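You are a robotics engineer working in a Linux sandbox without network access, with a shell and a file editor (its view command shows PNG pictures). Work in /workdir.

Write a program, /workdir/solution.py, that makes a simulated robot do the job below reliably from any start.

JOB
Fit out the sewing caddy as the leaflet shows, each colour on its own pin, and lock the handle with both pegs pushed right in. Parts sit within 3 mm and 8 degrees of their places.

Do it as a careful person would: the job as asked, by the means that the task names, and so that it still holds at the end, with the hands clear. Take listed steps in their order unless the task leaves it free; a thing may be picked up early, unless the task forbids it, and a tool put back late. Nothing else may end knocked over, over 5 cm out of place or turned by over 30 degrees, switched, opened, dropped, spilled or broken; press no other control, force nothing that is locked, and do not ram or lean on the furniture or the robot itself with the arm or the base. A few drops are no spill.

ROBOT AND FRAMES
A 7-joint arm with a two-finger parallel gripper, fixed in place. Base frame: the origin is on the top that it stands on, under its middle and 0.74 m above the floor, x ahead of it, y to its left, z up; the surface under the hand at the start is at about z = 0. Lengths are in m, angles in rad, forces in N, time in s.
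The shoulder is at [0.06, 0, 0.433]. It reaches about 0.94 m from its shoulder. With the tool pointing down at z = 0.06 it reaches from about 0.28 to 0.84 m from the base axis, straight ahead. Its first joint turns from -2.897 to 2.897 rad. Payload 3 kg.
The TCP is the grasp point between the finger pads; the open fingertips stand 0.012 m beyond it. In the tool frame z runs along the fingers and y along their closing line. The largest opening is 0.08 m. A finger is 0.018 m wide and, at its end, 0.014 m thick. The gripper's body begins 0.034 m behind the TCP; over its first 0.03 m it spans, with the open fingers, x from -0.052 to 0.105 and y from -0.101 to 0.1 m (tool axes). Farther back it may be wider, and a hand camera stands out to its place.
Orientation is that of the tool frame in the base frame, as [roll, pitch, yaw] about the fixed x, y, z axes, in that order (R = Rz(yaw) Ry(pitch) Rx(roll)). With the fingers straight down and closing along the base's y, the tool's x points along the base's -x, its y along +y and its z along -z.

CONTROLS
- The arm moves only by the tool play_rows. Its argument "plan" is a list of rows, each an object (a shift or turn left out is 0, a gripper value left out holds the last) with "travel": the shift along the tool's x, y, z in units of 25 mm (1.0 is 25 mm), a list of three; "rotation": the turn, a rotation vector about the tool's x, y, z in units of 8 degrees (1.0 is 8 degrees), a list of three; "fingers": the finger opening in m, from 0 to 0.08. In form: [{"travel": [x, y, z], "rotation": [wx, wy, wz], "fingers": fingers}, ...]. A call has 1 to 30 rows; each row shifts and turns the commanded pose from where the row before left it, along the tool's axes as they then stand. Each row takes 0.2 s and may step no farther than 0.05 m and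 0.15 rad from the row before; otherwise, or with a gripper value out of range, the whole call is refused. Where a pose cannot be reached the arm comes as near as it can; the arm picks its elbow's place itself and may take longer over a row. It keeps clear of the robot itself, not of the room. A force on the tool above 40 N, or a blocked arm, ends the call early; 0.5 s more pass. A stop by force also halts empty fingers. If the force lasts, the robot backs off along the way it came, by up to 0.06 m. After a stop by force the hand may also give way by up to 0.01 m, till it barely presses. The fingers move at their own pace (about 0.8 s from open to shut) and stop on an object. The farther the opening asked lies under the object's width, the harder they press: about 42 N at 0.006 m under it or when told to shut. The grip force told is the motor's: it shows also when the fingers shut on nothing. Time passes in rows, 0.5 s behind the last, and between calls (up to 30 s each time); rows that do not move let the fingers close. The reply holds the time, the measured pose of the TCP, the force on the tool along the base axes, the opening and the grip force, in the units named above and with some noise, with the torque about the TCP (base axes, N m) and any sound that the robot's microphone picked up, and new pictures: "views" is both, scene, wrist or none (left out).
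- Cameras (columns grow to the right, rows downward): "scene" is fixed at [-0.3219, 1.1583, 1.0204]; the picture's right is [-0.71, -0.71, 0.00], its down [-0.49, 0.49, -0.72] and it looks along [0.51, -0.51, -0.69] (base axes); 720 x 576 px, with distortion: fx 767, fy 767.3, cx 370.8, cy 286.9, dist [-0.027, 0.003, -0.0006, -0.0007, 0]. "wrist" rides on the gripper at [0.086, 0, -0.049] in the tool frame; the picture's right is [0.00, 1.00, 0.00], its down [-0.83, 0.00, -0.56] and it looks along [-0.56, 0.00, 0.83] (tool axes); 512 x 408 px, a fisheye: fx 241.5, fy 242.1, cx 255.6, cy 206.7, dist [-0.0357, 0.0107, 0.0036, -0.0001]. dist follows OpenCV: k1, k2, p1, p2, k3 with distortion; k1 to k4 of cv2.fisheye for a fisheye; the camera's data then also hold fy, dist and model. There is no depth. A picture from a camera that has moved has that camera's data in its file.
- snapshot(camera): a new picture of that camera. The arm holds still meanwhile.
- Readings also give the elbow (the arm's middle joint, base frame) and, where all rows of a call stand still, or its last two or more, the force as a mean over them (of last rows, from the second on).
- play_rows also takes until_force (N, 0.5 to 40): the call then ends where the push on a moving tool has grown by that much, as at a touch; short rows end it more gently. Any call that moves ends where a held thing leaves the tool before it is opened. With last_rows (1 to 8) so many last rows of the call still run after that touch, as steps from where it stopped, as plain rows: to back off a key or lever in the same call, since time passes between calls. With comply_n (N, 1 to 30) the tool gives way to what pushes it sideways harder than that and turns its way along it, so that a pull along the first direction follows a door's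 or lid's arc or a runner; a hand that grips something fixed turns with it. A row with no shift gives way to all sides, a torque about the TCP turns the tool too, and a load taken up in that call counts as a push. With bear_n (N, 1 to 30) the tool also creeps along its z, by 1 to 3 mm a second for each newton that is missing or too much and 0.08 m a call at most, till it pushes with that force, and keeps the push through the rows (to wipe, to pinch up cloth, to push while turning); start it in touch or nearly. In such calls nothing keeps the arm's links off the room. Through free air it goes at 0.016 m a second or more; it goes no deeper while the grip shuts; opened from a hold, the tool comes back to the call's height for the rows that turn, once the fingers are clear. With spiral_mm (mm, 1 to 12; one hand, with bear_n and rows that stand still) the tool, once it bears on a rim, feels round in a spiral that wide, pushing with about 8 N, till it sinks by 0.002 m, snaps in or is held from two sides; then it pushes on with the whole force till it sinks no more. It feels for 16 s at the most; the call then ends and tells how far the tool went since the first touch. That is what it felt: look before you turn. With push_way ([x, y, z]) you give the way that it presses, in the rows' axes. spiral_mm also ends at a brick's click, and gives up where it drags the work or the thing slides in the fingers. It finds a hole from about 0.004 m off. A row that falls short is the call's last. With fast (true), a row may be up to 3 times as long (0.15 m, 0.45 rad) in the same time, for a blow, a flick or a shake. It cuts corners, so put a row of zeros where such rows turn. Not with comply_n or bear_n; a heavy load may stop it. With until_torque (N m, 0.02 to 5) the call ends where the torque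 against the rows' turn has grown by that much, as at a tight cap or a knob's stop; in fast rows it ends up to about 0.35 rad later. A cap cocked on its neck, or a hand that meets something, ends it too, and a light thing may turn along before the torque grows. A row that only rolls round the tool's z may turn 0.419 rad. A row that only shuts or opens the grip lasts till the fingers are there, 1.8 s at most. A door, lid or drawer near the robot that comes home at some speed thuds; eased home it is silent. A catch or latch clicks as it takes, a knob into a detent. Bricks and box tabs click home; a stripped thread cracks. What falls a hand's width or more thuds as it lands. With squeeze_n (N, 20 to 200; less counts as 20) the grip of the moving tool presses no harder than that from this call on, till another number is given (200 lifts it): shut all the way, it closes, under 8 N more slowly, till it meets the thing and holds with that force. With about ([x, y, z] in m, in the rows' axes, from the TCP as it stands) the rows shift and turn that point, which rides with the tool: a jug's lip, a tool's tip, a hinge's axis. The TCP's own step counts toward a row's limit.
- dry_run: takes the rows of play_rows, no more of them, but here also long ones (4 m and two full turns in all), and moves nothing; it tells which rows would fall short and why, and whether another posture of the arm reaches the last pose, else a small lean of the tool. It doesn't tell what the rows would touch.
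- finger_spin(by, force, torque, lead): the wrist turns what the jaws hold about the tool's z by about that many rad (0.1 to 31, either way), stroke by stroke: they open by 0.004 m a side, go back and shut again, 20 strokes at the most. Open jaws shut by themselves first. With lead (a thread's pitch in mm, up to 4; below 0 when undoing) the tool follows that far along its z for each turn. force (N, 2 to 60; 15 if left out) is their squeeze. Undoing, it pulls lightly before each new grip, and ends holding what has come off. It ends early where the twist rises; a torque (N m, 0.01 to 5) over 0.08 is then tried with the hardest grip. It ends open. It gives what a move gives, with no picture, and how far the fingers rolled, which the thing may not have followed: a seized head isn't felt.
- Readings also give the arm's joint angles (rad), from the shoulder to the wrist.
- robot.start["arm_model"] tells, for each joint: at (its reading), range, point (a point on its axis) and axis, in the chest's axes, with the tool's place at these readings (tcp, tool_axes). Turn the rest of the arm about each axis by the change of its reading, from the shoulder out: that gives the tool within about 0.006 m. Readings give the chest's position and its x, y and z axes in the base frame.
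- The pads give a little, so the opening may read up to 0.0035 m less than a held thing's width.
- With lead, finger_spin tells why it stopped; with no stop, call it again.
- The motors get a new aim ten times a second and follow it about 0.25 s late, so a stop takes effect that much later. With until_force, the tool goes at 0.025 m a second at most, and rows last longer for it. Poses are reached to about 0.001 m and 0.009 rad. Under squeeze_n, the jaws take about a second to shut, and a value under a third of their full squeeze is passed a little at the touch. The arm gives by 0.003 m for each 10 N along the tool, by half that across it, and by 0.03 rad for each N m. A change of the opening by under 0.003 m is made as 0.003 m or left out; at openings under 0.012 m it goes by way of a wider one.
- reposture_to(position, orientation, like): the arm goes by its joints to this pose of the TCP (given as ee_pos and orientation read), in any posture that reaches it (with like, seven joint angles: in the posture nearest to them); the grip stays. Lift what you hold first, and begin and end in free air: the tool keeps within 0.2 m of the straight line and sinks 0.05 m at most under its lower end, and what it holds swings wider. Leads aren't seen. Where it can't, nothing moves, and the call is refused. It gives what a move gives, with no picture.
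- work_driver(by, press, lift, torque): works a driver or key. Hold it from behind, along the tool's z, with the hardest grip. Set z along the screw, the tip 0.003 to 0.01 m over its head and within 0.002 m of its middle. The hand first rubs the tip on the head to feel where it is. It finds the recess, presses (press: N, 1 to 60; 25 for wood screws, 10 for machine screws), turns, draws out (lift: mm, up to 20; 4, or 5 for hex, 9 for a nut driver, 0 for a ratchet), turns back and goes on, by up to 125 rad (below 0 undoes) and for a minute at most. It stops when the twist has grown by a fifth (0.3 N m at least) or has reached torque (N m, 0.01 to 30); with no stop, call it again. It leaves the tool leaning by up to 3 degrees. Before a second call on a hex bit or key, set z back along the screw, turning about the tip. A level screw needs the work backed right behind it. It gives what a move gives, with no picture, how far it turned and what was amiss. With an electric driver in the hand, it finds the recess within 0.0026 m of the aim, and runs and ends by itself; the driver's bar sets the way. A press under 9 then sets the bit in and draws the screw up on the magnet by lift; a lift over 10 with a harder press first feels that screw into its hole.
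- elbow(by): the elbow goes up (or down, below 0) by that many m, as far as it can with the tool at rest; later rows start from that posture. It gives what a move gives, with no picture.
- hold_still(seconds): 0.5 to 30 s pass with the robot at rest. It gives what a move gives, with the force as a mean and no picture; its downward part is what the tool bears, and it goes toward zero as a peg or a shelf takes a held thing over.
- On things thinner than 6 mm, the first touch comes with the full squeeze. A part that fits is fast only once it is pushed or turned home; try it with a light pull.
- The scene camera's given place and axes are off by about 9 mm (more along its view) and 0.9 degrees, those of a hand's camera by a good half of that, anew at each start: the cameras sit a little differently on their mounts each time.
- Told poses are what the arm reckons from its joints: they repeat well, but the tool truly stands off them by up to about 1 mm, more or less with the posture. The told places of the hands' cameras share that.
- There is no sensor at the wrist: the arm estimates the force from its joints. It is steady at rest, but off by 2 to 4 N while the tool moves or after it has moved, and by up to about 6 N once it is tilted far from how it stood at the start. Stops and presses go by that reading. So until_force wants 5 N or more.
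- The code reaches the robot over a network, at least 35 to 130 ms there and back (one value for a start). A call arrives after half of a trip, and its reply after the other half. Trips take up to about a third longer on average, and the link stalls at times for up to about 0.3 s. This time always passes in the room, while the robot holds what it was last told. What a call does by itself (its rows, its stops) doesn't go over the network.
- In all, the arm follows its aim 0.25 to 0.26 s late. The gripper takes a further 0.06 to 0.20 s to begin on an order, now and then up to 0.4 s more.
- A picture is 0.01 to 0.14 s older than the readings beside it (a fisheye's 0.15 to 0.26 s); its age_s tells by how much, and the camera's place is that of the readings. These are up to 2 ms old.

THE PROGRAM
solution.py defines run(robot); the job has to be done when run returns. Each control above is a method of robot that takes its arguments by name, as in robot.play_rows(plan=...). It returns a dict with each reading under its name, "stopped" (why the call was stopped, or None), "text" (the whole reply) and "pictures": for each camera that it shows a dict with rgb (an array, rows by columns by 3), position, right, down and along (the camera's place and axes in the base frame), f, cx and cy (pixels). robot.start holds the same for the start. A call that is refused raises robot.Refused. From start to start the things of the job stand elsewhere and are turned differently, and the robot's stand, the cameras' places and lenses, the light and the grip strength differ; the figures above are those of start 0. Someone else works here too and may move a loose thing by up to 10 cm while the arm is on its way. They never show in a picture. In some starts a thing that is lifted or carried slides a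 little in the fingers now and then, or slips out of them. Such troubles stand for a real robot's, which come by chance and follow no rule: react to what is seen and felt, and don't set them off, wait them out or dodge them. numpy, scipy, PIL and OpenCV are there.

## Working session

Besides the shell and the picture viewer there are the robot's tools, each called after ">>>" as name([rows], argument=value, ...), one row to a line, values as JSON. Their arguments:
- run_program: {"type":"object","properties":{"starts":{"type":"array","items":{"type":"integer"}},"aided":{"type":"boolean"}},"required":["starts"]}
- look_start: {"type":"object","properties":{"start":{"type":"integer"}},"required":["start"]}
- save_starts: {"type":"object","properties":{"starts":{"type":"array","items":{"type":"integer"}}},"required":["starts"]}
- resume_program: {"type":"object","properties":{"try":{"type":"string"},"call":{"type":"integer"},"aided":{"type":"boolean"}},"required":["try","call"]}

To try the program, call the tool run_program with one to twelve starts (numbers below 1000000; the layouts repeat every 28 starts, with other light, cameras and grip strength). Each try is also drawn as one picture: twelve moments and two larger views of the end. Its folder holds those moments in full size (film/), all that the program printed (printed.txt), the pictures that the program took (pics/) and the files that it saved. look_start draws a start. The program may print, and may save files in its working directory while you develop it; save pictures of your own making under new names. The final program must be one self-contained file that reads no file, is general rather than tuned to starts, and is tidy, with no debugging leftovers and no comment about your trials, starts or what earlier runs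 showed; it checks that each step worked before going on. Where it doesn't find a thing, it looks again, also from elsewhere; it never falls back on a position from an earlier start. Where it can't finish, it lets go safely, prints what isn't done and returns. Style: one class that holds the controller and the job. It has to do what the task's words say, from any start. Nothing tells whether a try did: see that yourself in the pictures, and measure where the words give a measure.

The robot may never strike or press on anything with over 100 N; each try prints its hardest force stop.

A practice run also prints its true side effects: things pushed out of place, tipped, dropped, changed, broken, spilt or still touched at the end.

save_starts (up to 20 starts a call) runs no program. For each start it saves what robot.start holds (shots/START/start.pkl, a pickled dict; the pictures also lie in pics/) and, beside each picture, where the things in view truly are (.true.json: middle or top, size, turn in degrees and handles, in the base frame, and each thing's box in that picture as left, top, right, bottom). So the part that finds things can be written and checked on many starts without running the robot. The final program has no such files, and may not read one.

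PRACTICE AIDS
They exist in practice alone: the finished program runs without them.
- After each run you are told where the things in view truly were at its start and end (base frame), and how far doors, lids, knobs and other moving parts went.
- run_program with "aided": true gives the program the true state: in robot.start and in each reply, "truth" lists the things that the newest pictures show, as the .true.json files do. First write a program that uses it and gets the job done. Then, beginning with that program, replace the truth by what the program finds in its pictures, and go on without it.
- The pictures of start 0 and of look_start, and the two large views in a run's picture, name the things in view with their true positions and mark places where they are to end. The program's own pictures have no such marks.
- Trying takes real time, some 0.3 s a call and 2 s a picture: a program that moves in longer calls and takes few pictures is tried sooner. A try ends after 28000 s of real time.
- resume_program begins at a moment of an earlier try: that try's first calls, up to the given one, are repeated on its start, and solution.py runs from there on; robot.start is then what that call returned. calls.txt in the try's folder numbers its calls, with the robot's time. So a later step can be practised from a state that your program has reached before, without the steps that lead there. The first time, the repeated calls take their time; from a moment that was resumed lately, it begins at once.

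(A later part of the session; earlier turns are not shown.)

View /workdir/runs/016_start7/film.png

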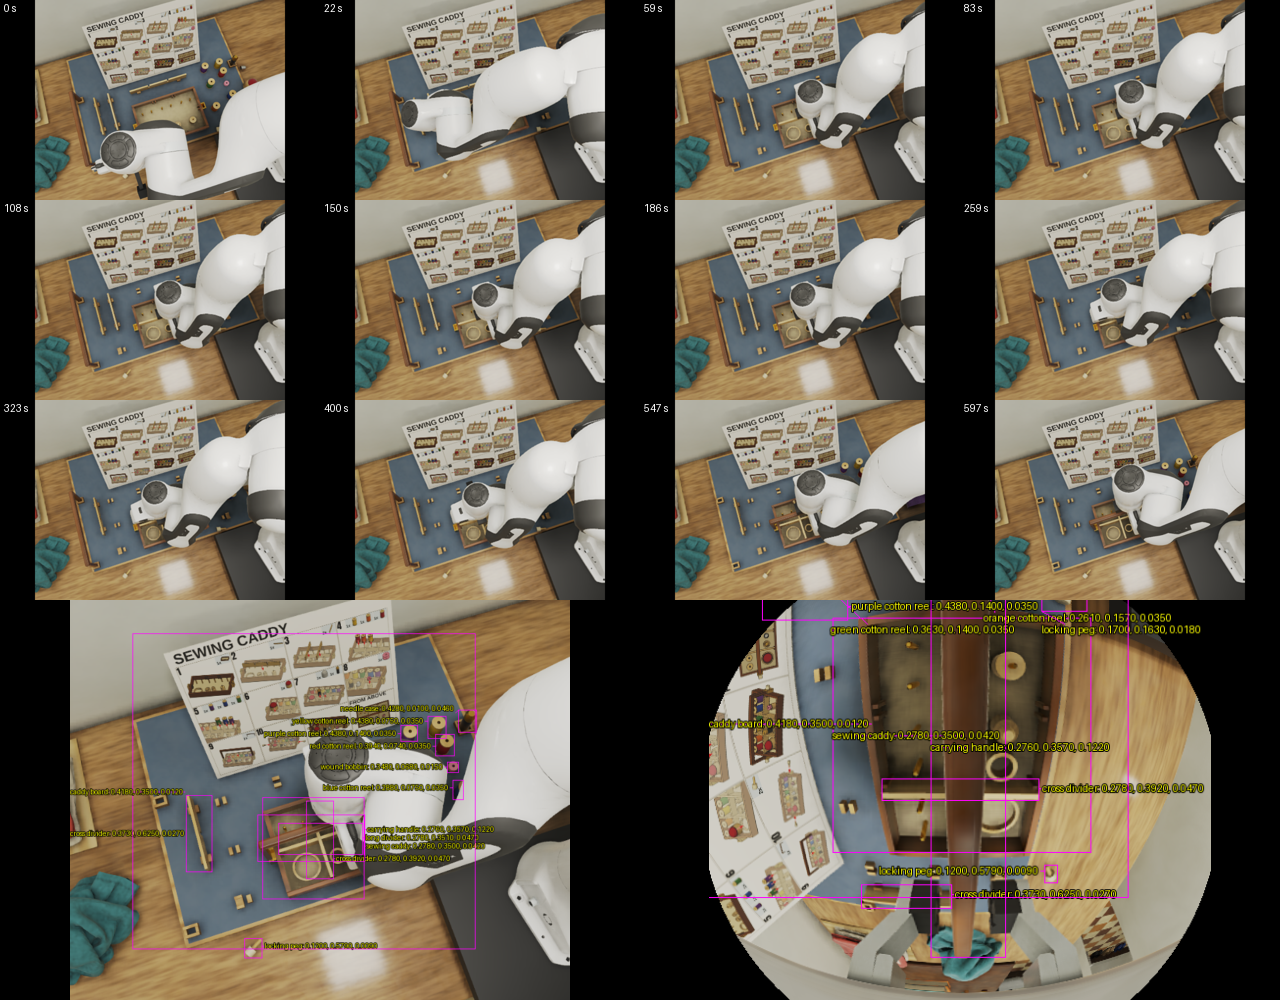

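```bash
cd /workdir; ls dev dev/src; wc -l dev/src/*.py
```

```text
dev:
ba.py
built.py
caddy_fit.pkl
cal0.pkl
cal1.pkl
cam.py
cols.pkl
devtail.py
ex2.py
exbase.py
fake.py
kin.py
lib.py
m_caddy.py
m_div.py
m_look.py
m_mat.py
m_plate.py
m_small.py
mat_fit.pkl
metro.py
mk.sh
mont.py
orth.py
ov.py
src
t1.py
t10.py
t11.py
t12.py
t13.py
t14.py
t15.py
t16.py
t17.py
t2.py
t3.py
t4.py
t5.py
t6.py
t7.py
t8.py
t9.py
x_cap.py
x_div.py
x_man.py
x_survey.py

dev/src:
00_head.py
10_geometry.py
15_consts.py
20_models.py
30_arm.py
40_fit.py
45_look.py
50_plan.py
60_hand.py
   21 dev/src/00_head.py
  238 dev/src/10_geometry.py
   36 dev/src/15_consts.py
  118 dev/src/20_models.py
  160 dev/src/30_arm.py
  104 dev/src/40_fit.py
   16 dev/src/45_look.py
   47 dev/src/50_plan.py
   71 dev/src/60_hand.py
  811 total
```

```bash
cd /workdir/dev; cat src/00_head.py src/10_geometry.py src/15_consts.py
```

```text
"""Fits out the sewing caddy.

Every thing is modelled as boxes and turned pieces. The models are found in the pictures by
colour and outline, fitted to the edges there, and used to pick grasps that clear the rest.
"""
from collections import namedtuple
from itertools import product
from types import SimpleNamespace

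import cv2
import numpy as np
from numpy.linalg import norm
from scipy.spatial.transform import Rotation

MM = 0.001
DEG = np.pi / 180
UP = np.array([0.0, 0.0, 1.0])

Shape = namedtuple("Shape", "boxes cones lathes drums colours middle radius")


# ---------------------------------------------------------------- poses

def pose(rotation=np.eye(3), place=(0, 0, 0)):
    matrix = np.eye(4)
    matrix[:3, :3], matrix[:3, 3] = rotation, place
    return matrix


def shift(x=0.0, y=0.0, z=0.0):
    return pose(place=(x, y, z))


def turn(axis, angle):
    return pose(Rotation.from_euler(axis, angle).as_matrix())


def twist(vector):
    """The pose of a shift (first three numbers) and a rotation vector."""
    return pose(Rotation.from_rotvec(vector[3:]).as_matrix(), vector[:3])


def untwist(matrix):
    return np.r_[matrix[:3, 3], Rotation.from_matrix(matrix[:3, :3]).as_rotvec()]


def inverse(matrix):
    return np.linalg.inv(matrix)


def apply(matrix, points):
    """Points moved by one pose, or by each of a stack of poses."""
    place = matrix[:3, 3] if matrix.ndim == 2 else matrix[..., None, :3, 3]
    return np.asarray(points) @ np.swapaxes(matrix[..., :3, :3], -1, -2) + place


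def unit(vector):
    return vector / (norm(vector, axis=-1, keepdims=True) + 1e-12)


def along(axis, place):
    """A pose at the place with its z along the axis and its y level."""
    z = unit(np.asarray(axis, float))
    y = unit(np.cross(UP, z)) if abs(z[2]) < 0.99999 else np.array([0.0, 1.0, 0.0])
    return pose(np.c_[np.cross(y, z), y, z], place)


def gap(one, other):
    """The distance and the angle between two poses."""
    step = untwist(inverse(one) @ other)
    return norm(step[:3]), norm(step[3:])


def blend(one, other, share):
    return one @ twist(untwist(inverse(one) @ other) * share)


def slant(axis, other=(0, 0, 1)):
    return np.arccos(np.clip(np.dot(axis, other), -1, 1))


def tilt_cost(tools):
    tilt = slant(-tools[..., :3, 2])
    return np.where(tilt < 75 * DEG, (tilt / (30 * DEG)) ** 2, np.inf)


def levers(frame, points, slopes):
    """How values with these slopes at the points change as the points shift and turn with the frame."""
    slopes = slopes @ frame[:3, :3]
    return np.c_[slopes, np.cross(apply(inverse(frame), points), slopes)]


# ---------------------------------------------------------------- shapes

def box(x0, x1, y0, y1, z0, z1, colour):
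    return "box", np.array([sorted((x0, x1)), sorted((y0, y1)), sorted((z0, z1))]).T * MM, colour


def lathe(profile, x=0.0, y=0.0):
    """A turned piece: rows of radius, height and the colour up to that point."""
    return "lathe", np.array([(x, y) + row[:2] for row in profile]) * MM, [row[2] for row in profile[1:]]


def solid(*pieces):
    """Gathers boxes and turned pieces (given in mm) into one shape."""
    boxes = [piece for piece in pieces if piece[0] == "box"]
    lathes = [piece for piece in pieces if piece[0] == "lathe"]
    cones = [np.c_[rows[:-1], rows[1:, 2:]] for _, rows, _ in lathes]
    hulls = [corners for _, corners, _ in boxes]
    drums = [(*rows[0, :2], rows[:, 2].max(), rows[:, 3].min(), rows[:, 3].max()) for _, rows, _ in lathes]
    ends = np.array(hulls + [[(x - r, y - r, z0), (x + r, y + r, z1)] for x, y, r, z0, z1 in drums])
    low, high = ends[:, 0].min(0), ends[:, 1].max(0)
    return Shape(np.array(hulls).reshape(-1, 2, 3), np.vstack(cones + [np.zeros((0, 6))]),
                 [piece[1:] for piece in lathes], np.array(drums).reshape(-1, 5),
                 [piece[2] for piece in boxes] + [colour for piece in lathes for colour in piece[2]],
                 (low + high) / 2, norm(high - low) / 2)


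def cast(shape, where, eye, rays):
    """How far each ray from the eye goes till it meets the shape, and which face that is."""
    eye, rays = apply(inverse(where), eye), rays @ where[:3, :3]
    depth, face = np.full(len(rays), np.inf), np.full(len(rays), -1)
    aim = shape.middle - eye
    near = np.flatnonzero(norm(aim - rays * np.maximum(rays @ aim, 0)[:, None], axis=1) < shape.radius)
    if not len(near):
        return depth, face
    rays = np.where(np.abs(rays[near]) < 1e-4, 1e-4, rays[near])
    ends = (shape.boxes - eye)[None] / rays[:, None, None]
    enter, leave = ends.min(2).max(2), ends.max(2).min(2)
    hits = [np.where((enter < leave) & (enter > 0), enter, np.inf)]
    x, y, r0, z0, r1, z1 = shape.cones.T
    t0, dt = (z0 - eye[2]) / rays[:, 2:], (z1 - z0) / rays[:, 2:]
    ax, ay = eye[0] - x + t0 * rays[:, :1], eye[1] - y + t0 * rays[:, 1:2]
    bx, by = dt * rays[:, :1], dt * rays[:, 1:2]
    a, b = bx * bx + by * by - (r1 - r0) ** 2, ax * bx + ay * by - r0 * (r1 - r0)
    with np.errstate(invalid="ignore", divide="ignore"):
        root = np.sqrt(b * b - a * (ax * ax + ay * ay - r0 * r0))
        share = np.array([(-b - root) / a, (-b + root) / a])
        t = t0 + share * dt
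        hits.append(np.where((share >= 0) & (share <= 1) & (t > 0), t, np.inf).min(0))
    hits = np.hstack(hits)
    depth[near] = hits.min(1)
    face[near] = np.where(np.isfinite(depth[near]), hits.argmin(1), -1)
    return depth, face


def distance(shape, where, points, within=0.05):
    """Signed distance of the points from the shape, up to a limit; turned pieces count as full drums."""
    flat, middle = points.reshape(-1, 3), apply(where, shape.middle)
    least = np.full(len(flat), within)
    near = np.flatnonzero(np.einsum("ni,ni->n", flat - middle, flat - middle) < (shape.radius + within) ** 2)
    x, y, z = apply(inverse(where), flat[near]).T
    offsets = [[np.abs(v - (low + high) / 2) - (high - low) / 2 for v, (low, high) in zip((x, y, z), corners.T)]
               for corners in shape.boxes]
    offsets += [[np.hypot(x - x0, y - y0) - r, np.abs(z - (z0 + z1) / 2) - (z1 - z0) / 2]
                for x0, y0, r, z0, z1 in shape.drums]
    least[near] = np.min([norm(np.maximum(d, 0), axis=0) + np.minimum(np.max(d, 0), 0) for d in offsets], 0)
    return np.minimum(least, within).reshape(points.shape[:-1])


def spread(length, spacing):
    count = max(1, int(round(length / spacing)))
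    return (np.arange(count)[:, None] + 0.5) / count


def skin(shape, spacing):
    """Points all over the shape's faces, edges included."""
    patches = []
    for corners in shape.boxes:
        ticks = [np.linspace(low, high, int(np.ceil((high - low) / spacing)) + 1) for low, high in corners.T]
        grid = np.stack(np.meshgrid(*ticks), -1).reshape(-1, 3)
        patches.append(grid[((grid == corners[0]) | (grid == corners[1])).any(1)])
    for x, y, r0, z0, r1, z1 in shape.cones:
        rings = np.linspace((r0, z0), (r1, z1), int(np.ceil(np.hypot(r1 - r0, z1 - z0) / spacing)) + 1)
        rings = [(r, z, 2 * np.pi * spread(2 * np.pi * r, spacing)) for r, z in rings]
        patches.append(np.vstack([np.c_[x + r * np.cos(a), y + r * np.sin(a), z + 0 * a] for r, z, a in rings]))
    return np.vstack(patches)


def outline(shape, where, eye, spacing):
    """Points and directions of the shape's creases and contours as seen from the eye (shape's frame)."""
    eye = apply(inverse(where), eye)
    points, tangents = [np.zeros((0, 3))], [np.zeros((0, 3))]

    def line(start, end):
        shares = spread(norm(end - start), spacing)
        points.append(start + shares * (end - start))
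        tangents.append(np.tile(unit(end - start), (len(shares), 1)))

    for corners in shape.boxes:
        for axis in range(3):
            u, v = (axis + 1) % 3, (axis + 2) % 3
            for i, j in ((0, 0), (0, 1), (1, 0), (1, 1)):
                faces_eye = (eye[u] > corners[i, u]) == i or (eye[v] > corners[j, v]) == j
                if faces_eye and corners[1, axis] - corners[0, axis] > spacing / 2:
                    ends = corners.copy()
                    ends[:, u], ends[:, v] = corners[i, u], corners[j, v]
                    line(*ends)
    for rows, colours in shape.lathes:
        centre, r, z = np.r_[rows[0, :2], 0], rows[:, 2], rows[:, 3]
        away, bearing = np.hypot(*(eye - centre)[:2]) + 1e-9, np.arctan2(*(eye - centre)[1::-1])
        steps = unit(np.c_[np.diff(r), np.diff(z)])
        for k, (dr, dz) in enumerate(steps):
            cosine = (r[k] + dr / dz * (eye[2] - z[k])) / away if dz > 0.01 else 2
            if abs(cosine) < 1 and np.hypot(r[k + 1] - r[k], z[k + 1] - z[k]) > spacing / 3:
                for angle in bearing + np.arccos(cosine) * np.array([1, -1]):
                    radial = np.array([np.cos(angle), np.sin(angle), 0])
                    line(centre + r[k] * radial + z[k] * UP, centre + r[k + 1] * radial + z[k + 1] * UP)
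        for k in np.flatnonzero(r > 0):
            angles = 2 * np.pi * spread(2 * np.pi * r[k], spacing)[:, 0]
            before, after = max(k - 1, 0), min(k, len(steps) - 1)
            facing = [dz * (away * np.cos(angles - bearing) - r[k]) > dr * (eye[2] - z[k])
                      for dr, dz in steps[[before, after]]]
            crease = before == after or steps[before] @ steps[after] < 0.75 or colours[before] != colours[after]
            angles = angles[facing[0] | facing[1] if crease else facing[0] != facing[1]]
            points.append(centre + np.c_[r[k] * np.cos(angles), r[k] * np.sin(angles), z[k] + 0 * angles])
            tangents.append(np.c_[-np.sin(angles), np.cos(angles), 0 * angles])
    return np.vstack(points), np.vstack(tangents)


# ---------------------------------------------------------------- lenses

def told_camera(picture):
    axes = Rotation.from_matrix(np.transpose([picture["right"], picture["down"], picture["along"]]))
    return pose(axes.as_matrix(), picture["position"])


def project(lens, camera, points):
    """Pixels of points for a camera at the given pose."""
    x, y, z = np.moveaxis((points - camera[:3, 3]) @ camera[:3, :3], -1, 0)
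    k, radius = lens["dist"], np.hypot(x, y) + 1e-12
    if lens["model"] == "fisheye":
        angle = np.arctan2(radius, z)
        scale = angle * np.polyval([*k[3::-1], 1], angle * angle) / radius
    else:
        z = np.maximum(z, 0.3 * radius + 1e-6)
        scale = np.polyval([k[4], k[1], k[0], 1], (radius / z) ** 2) / z
    return np.stack([lens["cx"] + lens["f"] * scale * x, lens["cy"] + lens["fy"] * scale * y], -1)


def sight(lens, camera, pixels):
    """Unit rays through pixels for a camera at the given pose."""
    x, y = (pixels[..., 0] - lens["cx"]) / lens["f"], (pixels[..., 1] - lens["cy"]) / lens["fy"]
    k, fisheye = lens["dist"], lens["model"] == "fisheye"
    bent = true = np.hypot(x, y) + 1e-12
    for _ in range(6):
        true = bent / np.polyval([*k[3::-1], 1] if fisheye else [k[4], k[1], k[0], 1], true * true)
    angle = true if fisheye else np.arctan(true)
    return np.stack([np.sin(angle) * x / bent, np.sin(angle) * y / bent, np.cos(angle)], -1) @ camera[:3, :3].T


def sample(image, pixels):
    """The image's values at any array of pixels."""
    flat = pixels.reshape(-1, 2).astype(np.float32)
    padded = np.resize(flat, (len(flat) // 1024 + 1, 1024, 2)) if len(flat) else np.zeros((1, 1, 2), np.float32)
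    values = cv2.remap(image, padded, None, cv2.INTER_LINEAR)
    return values.reshape(-1, *image.shape[2:])[:len(flat)].reshape(pixels.shape[:-1] + image.shape[2:])


# ---------------------------------------------------------------- settings

STRETCHED_ELBOW = 0.47
WRIST_RADIUS = 0.062
SPINS = np.array([turn("z", angle) for angle in np.arange(0, 360, 15) * DEG])
HALF_TURNS = SPINS[::12]
FLIP = turn("x", np.pi)
GAMMA = 1.6
HUB = np.array([0.4, 0, 0])
DETOURS = list(product(np.arange(0.09, 0.37, 0.03), (0, 0.05, 0.15)))
ROOM = 22 * MM


def slack(across, up, tilt, spin):
    """How far a fit may move a thing (mm and degrees), along and about the axes that it is told in."""
    return np.array([across * MM, across * MM, up * MM, tilt * DEG, tilt * DEG, spin * DEG])


FIXED = slack(1e-3, 1e-3, 1e-3, 1e-3)


CAMERA_PLACE = np.array([0.086, 0, -0.048])
CAMERA_RAY = np.array([-np.sin(20 * DEG), 0, np.cos(20 * DEG)])



PLAY = 10 * MM
HOVER = 65 * MM
LEANS = np.array([0, 10, 20, 30, 40, 45, 50, 60, 70, 80, 90]) * DEG
ROCKS = np.array([shift(z=4 * MM) @ turn("x", angle * DEG) @ shift(z=-4 * MM) for angle in (0, 6.5, -6.5)])
SPOTS = np.array([shift(x * MM, y * MM, 9 * MM) for x in range(-320, 321, 20) for y in range(-225, 40, 20)])
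RESTING = slack(4, 1, 0.3, 2)
STEADY = slack(1.5, 0.3, 0.15, 0.5)
IN_HAND = np.array([2 * MM, 0.4 * MM, 2 * MM, 0.3 * DEG, 2 * DEG, 0.3 * DEG])
Way = namedtuple("Way", "cost where first joints")
```

```bash
cd /workdir/dev; cat src/20_models.py src/30_arm.py
```

```text
# ---------------------------------------------------------------- the things (sizes in mm)

SIDES = (1, -1)
PINS = dict(red=-102, orange=-64, yellow=-19, green=19, blue=64, purple=102)
FLOOR = 20

CADDY = solid(
    box(-126, 126, -81, 81, 10, FLOOR, "felt"),
    *[box(-135, 135, 81 * s, 90 * s, 10, 50, "walnut") for s in SIDES],
    *[box(126 * s, 135 * s, -81, 81, 10, 50, "walnut") for s in SIDES],
    *[box(120.5 * s, 126 * s, 3.4 * t, 8 * t, FLOOR, 47.5, "walnut") for s in SIDES for t in SIDES],
    *[box(x + 3.4 * t, x + 8 * t, 75.5 * s, 81 * s, FLOOR, 47.5, "walnut")
      for x in (-42, 42) for s in SIDES for t in SIDES],
    *[box(146 * s, 151 * s, -13.5, 13.5, 11, 49.5, "brass") for s in SIDES],
    *[box(135 * s, 146 * s, 8.4 * t, 13.5 * t, 11, 49.5, "brass") for s in SIDES for t in SIDES],
    *[lathe([(2.5, FLOOR), (2.5, 51.5, "brass"), (1.8, 54.5, "brass"), (0, 54.5, "brass")], x, 43)
      for x in PINS.values()],
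    lathe([(28, FLOOR), (28, 28.5, "wood"), (24, 28.5, "wood"), (24, FLOOR, "wood")], -82, -42),
    lathe([(16.2, FLOOR), (16.2, 40, "wood"), (11.3, 40, "wood"), (11.3, FLOOR, "wood")], -18, -42),
    lathe([(12, FLOOR), (12, 46, "wood"), (6.4, 46, "wood")], 21, -42),
    lathe([(6.4, 46), (4.7, 58, "wood"), (0, 58, "wood")], 21, -42),
    lathe([(13, FLOOR), (13, 50, "wood"), (2, 50, "wood")], 83, -42),
    lathe([(2, 50), (2, 66, "brass"), (0, 66, "brass")], 83, -42))
LONG_DIVIDER = solid(
    box(-38.6, 38.6, -3, 3, 0, 36, "wood"),
    *[box(45.4 * s, 125.5 * s, -3, 3, 0, 36, "wood") for s in SIDES],
    *[box(38.6 * s, 45.4 * s, -3, 3, 0, 18, "wood") for s in SIDES])
CROSS_DIVIDER = solid(
    box(-80.5, 80.5, -3, 3, 18, 36, "wood"), *[box(3.4 * s, 80.5 * s, -3, 3, 0, 18, "wood") for s in SIDES])
HANDLE = solid(
    box(-145.5, 145.5, -7, 7, 111, 126, "walnut"),
    *[box(135.5 * s, 145.5 * s, -7.8, 7.8, 0, 111, "walnut") for s in SIDES])
REELS = {colour: solid(lathe([
    (3.3, 8), (3.3, 0, "black"), (14.5, 0, "wood"), (14.5, 3.5, "wood"), (13.6, 3.5, "wood"), (13.6, 48.5, colour),
    (14.5, 48.5, "wood"), (14.5, 52, "wood"), (3.3, 52, "wood"), (3.3, 44, "black")])) for colour in PINS}
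PINCUSHION = solid(lathe([
    (0, 0), (23, 0, "wood"), (23, 37, "wood"), (22, 37, "wood"),
    *[(22 * np.cos(a), 37 + 20 * np.sin(a), "velvet") for a in np.arange(15, 91, 15) * DEG]]))
THIMBLE = solid(lathe([(0, 0), (10.3, 0, "steel"), (9.3, 18, "steel"), (7.5, 22, "steel"), (0, 22, "shine")]))
NEEDLE_CASE = solid(lathe([
    (0, 0), (10, 0, "black"), (10, 51.5, "black"), (11, 51.5, "brass"), (11, 67, "brass"), (7, 74, "brass"),
    (0, 74, "brass")]))
BOBBIN = solid(lathe([(2.7, 0), (10.5, 0, "pink"), (10.5, 12, "pink"), (2.7, 12, "pink"), (2.7, 0, "black")]))
PEG = solid(lathe([(0, 0), (1.9, 0, "wood"), (3.9, 3, "wood"), (3.9, 24, "wood")]),
            lathe([(3.9, 24), (9, 24, "cream"), (9, 40, "cream"), (0, 40, "cream")]))

MAT_TOP = 9
MAT = solid(box(-360, 360, -259.5, 259.5, 5, MAT_TOP - 0.3, "wood"), box(-352, 352, -251.5, 251.5, 8, MAT_TOP, "mat"))
FIXTURES = solid(
    box(-1200, 1200, -1200, 1200, -50, 0, "wood"), box(-1200, 1200, 275, 400, 0, 900, "paper"),
    *[box(224 * s, 242 * s, -218, -192, MAT_TOP, 17, "wood") for s in SIDES],
    *[box(206 * s, 217 * s, -213, -197, MAT_TOP, 22, "wood") for s in SIDES],
    *[box(x - 7, x + 7, 7, 24, MAT_TOP, 17, "wood") for x in (-93, 93)],
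    *[box(x - 8.5, x + 8.5, y - 7, y + 7, MAT_TOP, 17, "wood") for x in (-215, -275) for y in (-100, 12)],
    *[box(-352, -324, y - 12, y + 12, MAT_TOP, 27, "wood") for y in (-230, 51)],
    box(323, 357, -7, 28, MAT_TOP, 25, "wood"))
LEAFLET = solid(box(-210, 210, 0, 3, 0, 297, "paper"))
LEAFLET_ON_MAT = shift(0, 62.6 * MM, 15 * MM) @ turn("x", -30.8 * DEG)
PEDESTAL = solid(box(-300, 147, -217, 217, 67, 102, "black"), lathe([(100, 102), (100, 520, "paper")], 50, 0))

PAD_LINES = np.array([[(8.8, 1.5, 9.4), (8.8, 7, 9.4)], [(8.8, 9.4, 8), (8.8, 9.4, -5)],
                      [(-6.9, 6, -6.6), (-6.9, 1.5, -6.6)]])
BODY = solid(box(-22, 22, -103, 103, -108, -32, "paper"))
PALM = solid(
    box(-20, 20, -94, 94, -45, -34, "paper"), box(-20, 20, -101, 101, -108, -45, "paper"),
    box(-52, -20, -17, 17, -80, -43, "black"),
    box(76, 108, -13, 13, -80, -48, "black"), box(20, 90, -10, 10, -96, -72, "black"),
    lathe([(44, -158), (44, -108, "paper")]), lathe([(36, -150), (36, -112, "paper"), (0, -112, "paper")], -37, -37))


def fingers(opening):
    y = opening / 2 / MM
    return solid(*[box(-x, x, (y + inner) * s, (y + outer) * s, z0, z1, "black") for s in SIDES
                   for x, inner, outer, z0, z1 in ((9, 0, 14, -6, 12), (10, 7, 20, -16, -6), (10.5, 12, 26, -34, -16))])


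def pad_edges(opening):
    """Points and directions of the pads' tips, outer edges and far top edges, as the hand's camera sees them."""
    ends = PAD_LINES * MM + (0, opening / 2, 0)
    ends = np.vstack([ends, ends * (1, -1, 1)])
    ways = ends[:, 1:] - ends[:, :1]
    return (ends[:, :1] + spread(8, 1) * ways).reshape(-1, 3), unit(ways[:, 0]).repeat(8, 0)


def thing(name, shape, where=None, **more):
    return SimpleNamespace(name=name, shape=shape, pose=where, held=False, **more)


def kit():
    """The parts in the leaflet's order.

    A seat is the part's pose in the caddy, the entry how far back along its z it is clear of that.
    A hold, the best first, is a point (x, z) of the part, how far the TCP stays behind that point,
    and the hand's roll about the part's x.
    """
    def part(name, shape, seat, entry, width, holds, alike=SPINS, facing=np.eye(4)):
        return thing(name, shape, seat=shift(*np.multiply(seat, MM)) @ facing, entry=entry * MM, width=width * MM,
                     holds=np.multiply(holds, (MM, MM, MM, DEG)), alike=alike, points=skin(shape, 6 * MM), done=False)

    def either_end(height):
        return np.vstack([SPINS, shift(z=height * MM) @ FLIP @ SPINS])

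    return [
        part("long divider", LONG_DIVIDER, (0, 0, FLOOR), 30, 6, [(0, 35, 0, 0)], HALF_TURNS),
        *[part("cross divider", CROSS_DIVIDER, (42 * s, 0, FLOOR), 30, 6,
               [(x * t, 33, 0, 0) for x in (18, 60) for t in SIDES], HALF_TURNS, turn("z", 90 * DEG)) for s in SIDES],
        *[part(f"{colour} reel", REELS[colour], (x, 43, FLOOR), 34.5, 29, [(0, 42, 0, 0), (0, 44, 4, 0)],
               either_end(52)) for colour, x in PINS.items()],
        part("pincushion", PINCUSHION, (-82, -42, FLOOR), 8.5, 46, [(0, 32, 4, 0), (0, 34, 8, 0)]),
        part("thimble", THIMBLE, (21, -42, 46), 12, 20, [(0, 11, 4, 0), (0, 13, 7, 0)]),
        part("needle case", NEEDLE_CASE, (-18, -42, FLOOR), 20, 22, [(0, 60, 0, 0), (0, 60, 6, 0)]),
        part("bobbin", BOBBIN, (83, -42, 50), 16, 21, [(0, 6, 8, 0), (0, 8, 8.5, 0)], either_end(12)),
        part("handle", HANDLE, (0, 0, 16), 33.5, 16,
             [(0, 118.5, 0, 0), *[(0, 118.5, 0, 40 * s) for s in SIDES]], HALF_TURNS),
        *[part("peg", PEG, (127 * s, 0, 36), 24, 18, [(0, z, back, 0) for z in (38, 41) for back in (5, 7.5)],
               SPINS, turn("y", 90 * DEG * s)) for s in SIDES]]


class CaddyFitter:
    """The robot's controller and the job."""

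    def __init__(self, robot):
        self.robot = robot
        model, chest = robot.start["arm_model"], robot.start["chest position"]
        self.home, self.limits = np.array(model["at"]), np.array(model["range"])
        self.limits[3, 0] = STRETCHED_ELBOW
        self.pivots, self.axes = np.array(model["point"]) + chest, unit(np.array(model["axis"]))
        self.home_tool = pose(Rotation.from_matrix(np.transpose(model["tool_axes"])).as_matrix(),
                              np.add(model["tcp"], chest))
        self.palm_points = skin(PALM, 11 * MM)
        self.views = []
        self.mat, self.fixtures = thing("mat", MAT), thing("fixtures", FIXTURES)
        self.leaflet, self.caddy = thing("leaflet", LEAFLET), thing("caddy", CADDY)
        self.parts = kit()
        self.things = [self.mat, self.fixtures, self.leaflet, self.caddy,
                       thing("pedestal", PEDESTAL, np.eye(4)), *self.parts]
        self.note(robot.start)
        self.mount = self.told_mount = inverse(self.tool) @ told_camera(robot.start["pictures"]["wrist"])

    # ------------------------------------------------------------ kinematics

    def forward(self, joints):
        """Tool poses, joint places and joint axes for a stack of postures."""
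        chain, places, axes = np.eye(4)[None].repeat(len(joints), 0), [], []
        for angles, pivot, axis in zip((joints - self.home).T, self.pivots, self.axes):
            places.append(chain[:, :3, :3] @ pivot + chain[:, :3, 3])
            axes.append(chain[:, :3, :3] @ axis)
            link = np.eye(4)[None].repeat(len(joints), 0)
            link[:, :3, :3] = Rotation.from_rotvec(np.outer(angles, axis)).as_matrix()
            link[:, :3, 3] = pivot - link[:, :3, :3] @ pivot
            chain = chain @ link
        return chain @ self.home_tool, np.stack(places, 1), np.stack(axes, 1)

    def postures(self, goals, seed=None):
        """Joint angles for a stack of tool poses, and how far each stays from its limits (-1: no way)."""
        if seed is None:
            wrist = goals[:, :3, 3] - 0.2 * goals[:, :3, 2] - self.pivots[0]
            seed = np.tile([0, 0.4, 0, 2.1, 0, 0.65, 0], (len(goals), 1))
            seed[:, 0] = np.arctan2(wrist[:, 1], wrist[:, 0])
            neutral = self.forward(seed)[0]
            x, y = np.einsum("nij,nik->knj", neutral[:, :3, :2], goals[:, :3, :2])
            roll = np.arctan2(x[:, 1] - y[:, 0], x[:, 0] + y[:, 1])
            seed[:, 6] = (roll - self.limits[6].mean() + np.pi) % (2 * np.pi) - np.pi + self.limits[6].mean()
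        joints = np.broadcast_to(seed, (len(goals), 7))
        low, high = self.limits.T
        for left in range(50, 0, -1):
            tools, places, axes = self.forward(joints)
            turns = Rotation.from_matrix(goals[:, :3, :3] @ tools[:, :3, :3].transpose(0, 2, 1)).as_rotvec()
            error = np.c_[goals[:, :3, 3] - tools[:, :3, 3], 0.3 * turns]
            levers = np.dstack([np.cross(axes, tools[:, None, :3, 3] - places), 0.3 * axes])
            jacobian = levers.transpose(0, 2, 1)
            solver = levers @ inverse(jacobian @ levers + 1e-4 * np.eye(6))
            ease = np.maximum(low + 0.35 - joints, 0) - np.maximum(joints - high + 0.35, 0)
            ease[:, 2] -= 0.15 * joints[:, 2]
            ease = ease[..., None] * (left > 8)
            step = (solver @ (error[..., None] - jacobian @ ease) + ease)[..., 0]
            joints = np.clip(joints + step / np.maximum(1, np.abs(step).max(1, keepdims=True) / 0.3), low, high)
        margin = np.minimum(joints - low, high - joints).min(1)
        return joints, np.where(norm(error, axis=1) < 1 * MM, margin, -1)

    # ------------------------------------------------------------ moving

    def note(self, reply):
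        """Takes in a reply's readings; tells whether the call ran to its end."""
        self.tool = pose(Rotation.from_euler("xyz", reply["orientation"]).as_matrix(), reply["ee_pos"])
        self.joints, self.opening = np.array(reply["joint angles"]), reply["width"]
        self.reply = reply
        return not reply["stopped"] and not any("out of reach" in key for key in reply)

    def play(self, rows, **options):
        return all(self.note(self.robot.play_rows(plan=rows[k:k + 30], **options)) for k in range(0, len(rows), 30))

    def move(self, goal, pace=0.025, rest=2, **options):
        """Moves the tool straight to a pose, by at most `pace` a row."""
        way, spin = goal[:3, 3] - self.tool[:3, 3], untwist(inverse(self.tool) @ goal)[3:]
        count = int(np.ceil(max(norm(way) / pace, norm(spin) / 0.1, 1)))
        axes = [self.tool[:3, :3] @ Rotation.from_rotvec(spin * k / count).as_matrix() for k in range(count)]
        rows = [{"travel": list(way @ frame / count / (25 * MM)), "rotation": list(spin / count / (8 * DEG))}
                for frame in axes]
        return self.play(rows + [{}] * rest, **options)

    def grip(self, opening):
        self.play([{"fingers": float(np.clip(opening, 0, 0.08))}])

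    def ways_out(self, tool, joints):
        """Poses above the tool's, some of them toward the middle, with their levels and postures."""
        hub = HUB if self.mat.pose is None else apply(self.mat.pose, (0, -0.2, 0))
        inward = unit((hub - tool[:3, 3])[:2])
        vias = np.array([shift(*step * inward, max(level - tool[2, 3], 0)) @ tool for level, step in DETOURS])
        raised, margins = self.postures(vias, joints)
        return [(level, step, via, posture) for (level, step), via, posture, margin
                in zip(DETOURS, vias, raised, margins) if margin > 0.03]

    def travel(self, goal, joints):
        """Takes the tool to a pose and posture, by the least detour that leaves enough room."""
        far, turned = gap(self.tool, goal)
        if far < 0.02 and turned < 0.15:
            return self.move(goal)
        load = np.vstack([self.palm_points, skin(fingers(self.opening), 8 * MM)]
                         + [apply(part.pose, part.points) for part in self.parts if part.held])

        def leads_clear(end, via):
            room = self.least_distance(apply(np.linspace(end, via, 8), load), 8 * MM)
            return room.min() > room[0] - 2 * MM

        routes = product(self.ways_out(self.tool, self.joints), self.ways_out(goal, joints))
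        routes = sorted(((out, back) for out, back in routes if out[0] == back[0]),
                        key=lambda route: route[0][0] + route[0][1] + route[1][1])
        for (_, _, first, start), (_, _, last, end) in routes:
            swing = np.linspace(start, end, 25)
            if (self.arm_room(swing).min() > ROOM and leads_clear(self.tool, first) and leads_clear(goal, last)
                    and self.least_distance(apply(self.forward(swing)[0], load), 2 * ROOM).min() > ROOM):
                break
        else:
            return False
        if gap(self.tool, first)[0] > 2 * MM and not self.move(first, rest=0):
            return False
        try:
            reply = self.robot.reposture_to(position=list(last[:3, 3]), like=list(end),
                                            orientation=list(Rotation.from_matrix(last[:3, :3]).as_euler("xyz")))
        except self.robot.Refused:
            return False
        return self.note(reply) and self.move(goal)

    # ------------------------------------------------------------ clearance

    def obstacles(self):
        return [other for other in self.things if other.pose is not None and not other.held]

    def least_distance(self, points, within, skip=None):
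        """How near each stack of points comes to the things."""
        return np.min([distance(other.shape, other.pose, points, within).min(tuple(range(1, points.ndim - 1)))
                       for other in self.obstacles() if other is not skip], 0)

    def arm_room(self, joints):
        """How far wrist and forearm stay from the things, for a stack of postures."""
        tools, places, axes = self.forward(joints)
        wrist, forearm = places[:, 5], places[:, 3] - places[:, 5]
        spine = [apply(tools, [(0, 0, -0.21)])[:, 0], wrist + 0.04 * axes[:, 5], wrist - 0.04 * axes[:, 5],
                 wrist + 0.25 * forearm, wrist + 0.5 * forearm]
        return self.least_distance(np.stack(spine, 1), 0.12) - WRIST_RADIUS

    def rate(self, paths, opening, part=None):
        """Costs and first postures of short paths (a stack of stacks of tool poses); inf where barred."""
        cost, joints = tilt_cost(paths[:, -1]), np.zeros((len(paths), 7))
        for points, least, ample, skip in ((self.palm_points, 2 * MM, 14 * MM, None),
                                           (skin(fingers(opening), 4.5 * MM), 0.5 * MM, 6 * MM, part)):
            free = np.flatnonzero(np.isfinite(cost))
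            room = self.least_distance(apply(paths[free], points), ample, skip)
            cost[free] += np.where(room > least, 3 * ((ample - room) / (ample - least)) ** 2, np.inf)
        free = np.flatnonzero(np.isfinite(cost))
        if len(free):
            last, last_margin = self.postures(paths[free, -1])
            joints[free], first_margin = self.postures(paths[free, 0], last)
            margin = np.minimum(first_margin, last_margin)
            cost[free] += np.where((margin > 0.08) & (self.arm_room(last) > 0),
                                   30 * np.maximum(0.35 - margin, 0) ** 2, np.inf)
        return cost, joints
```

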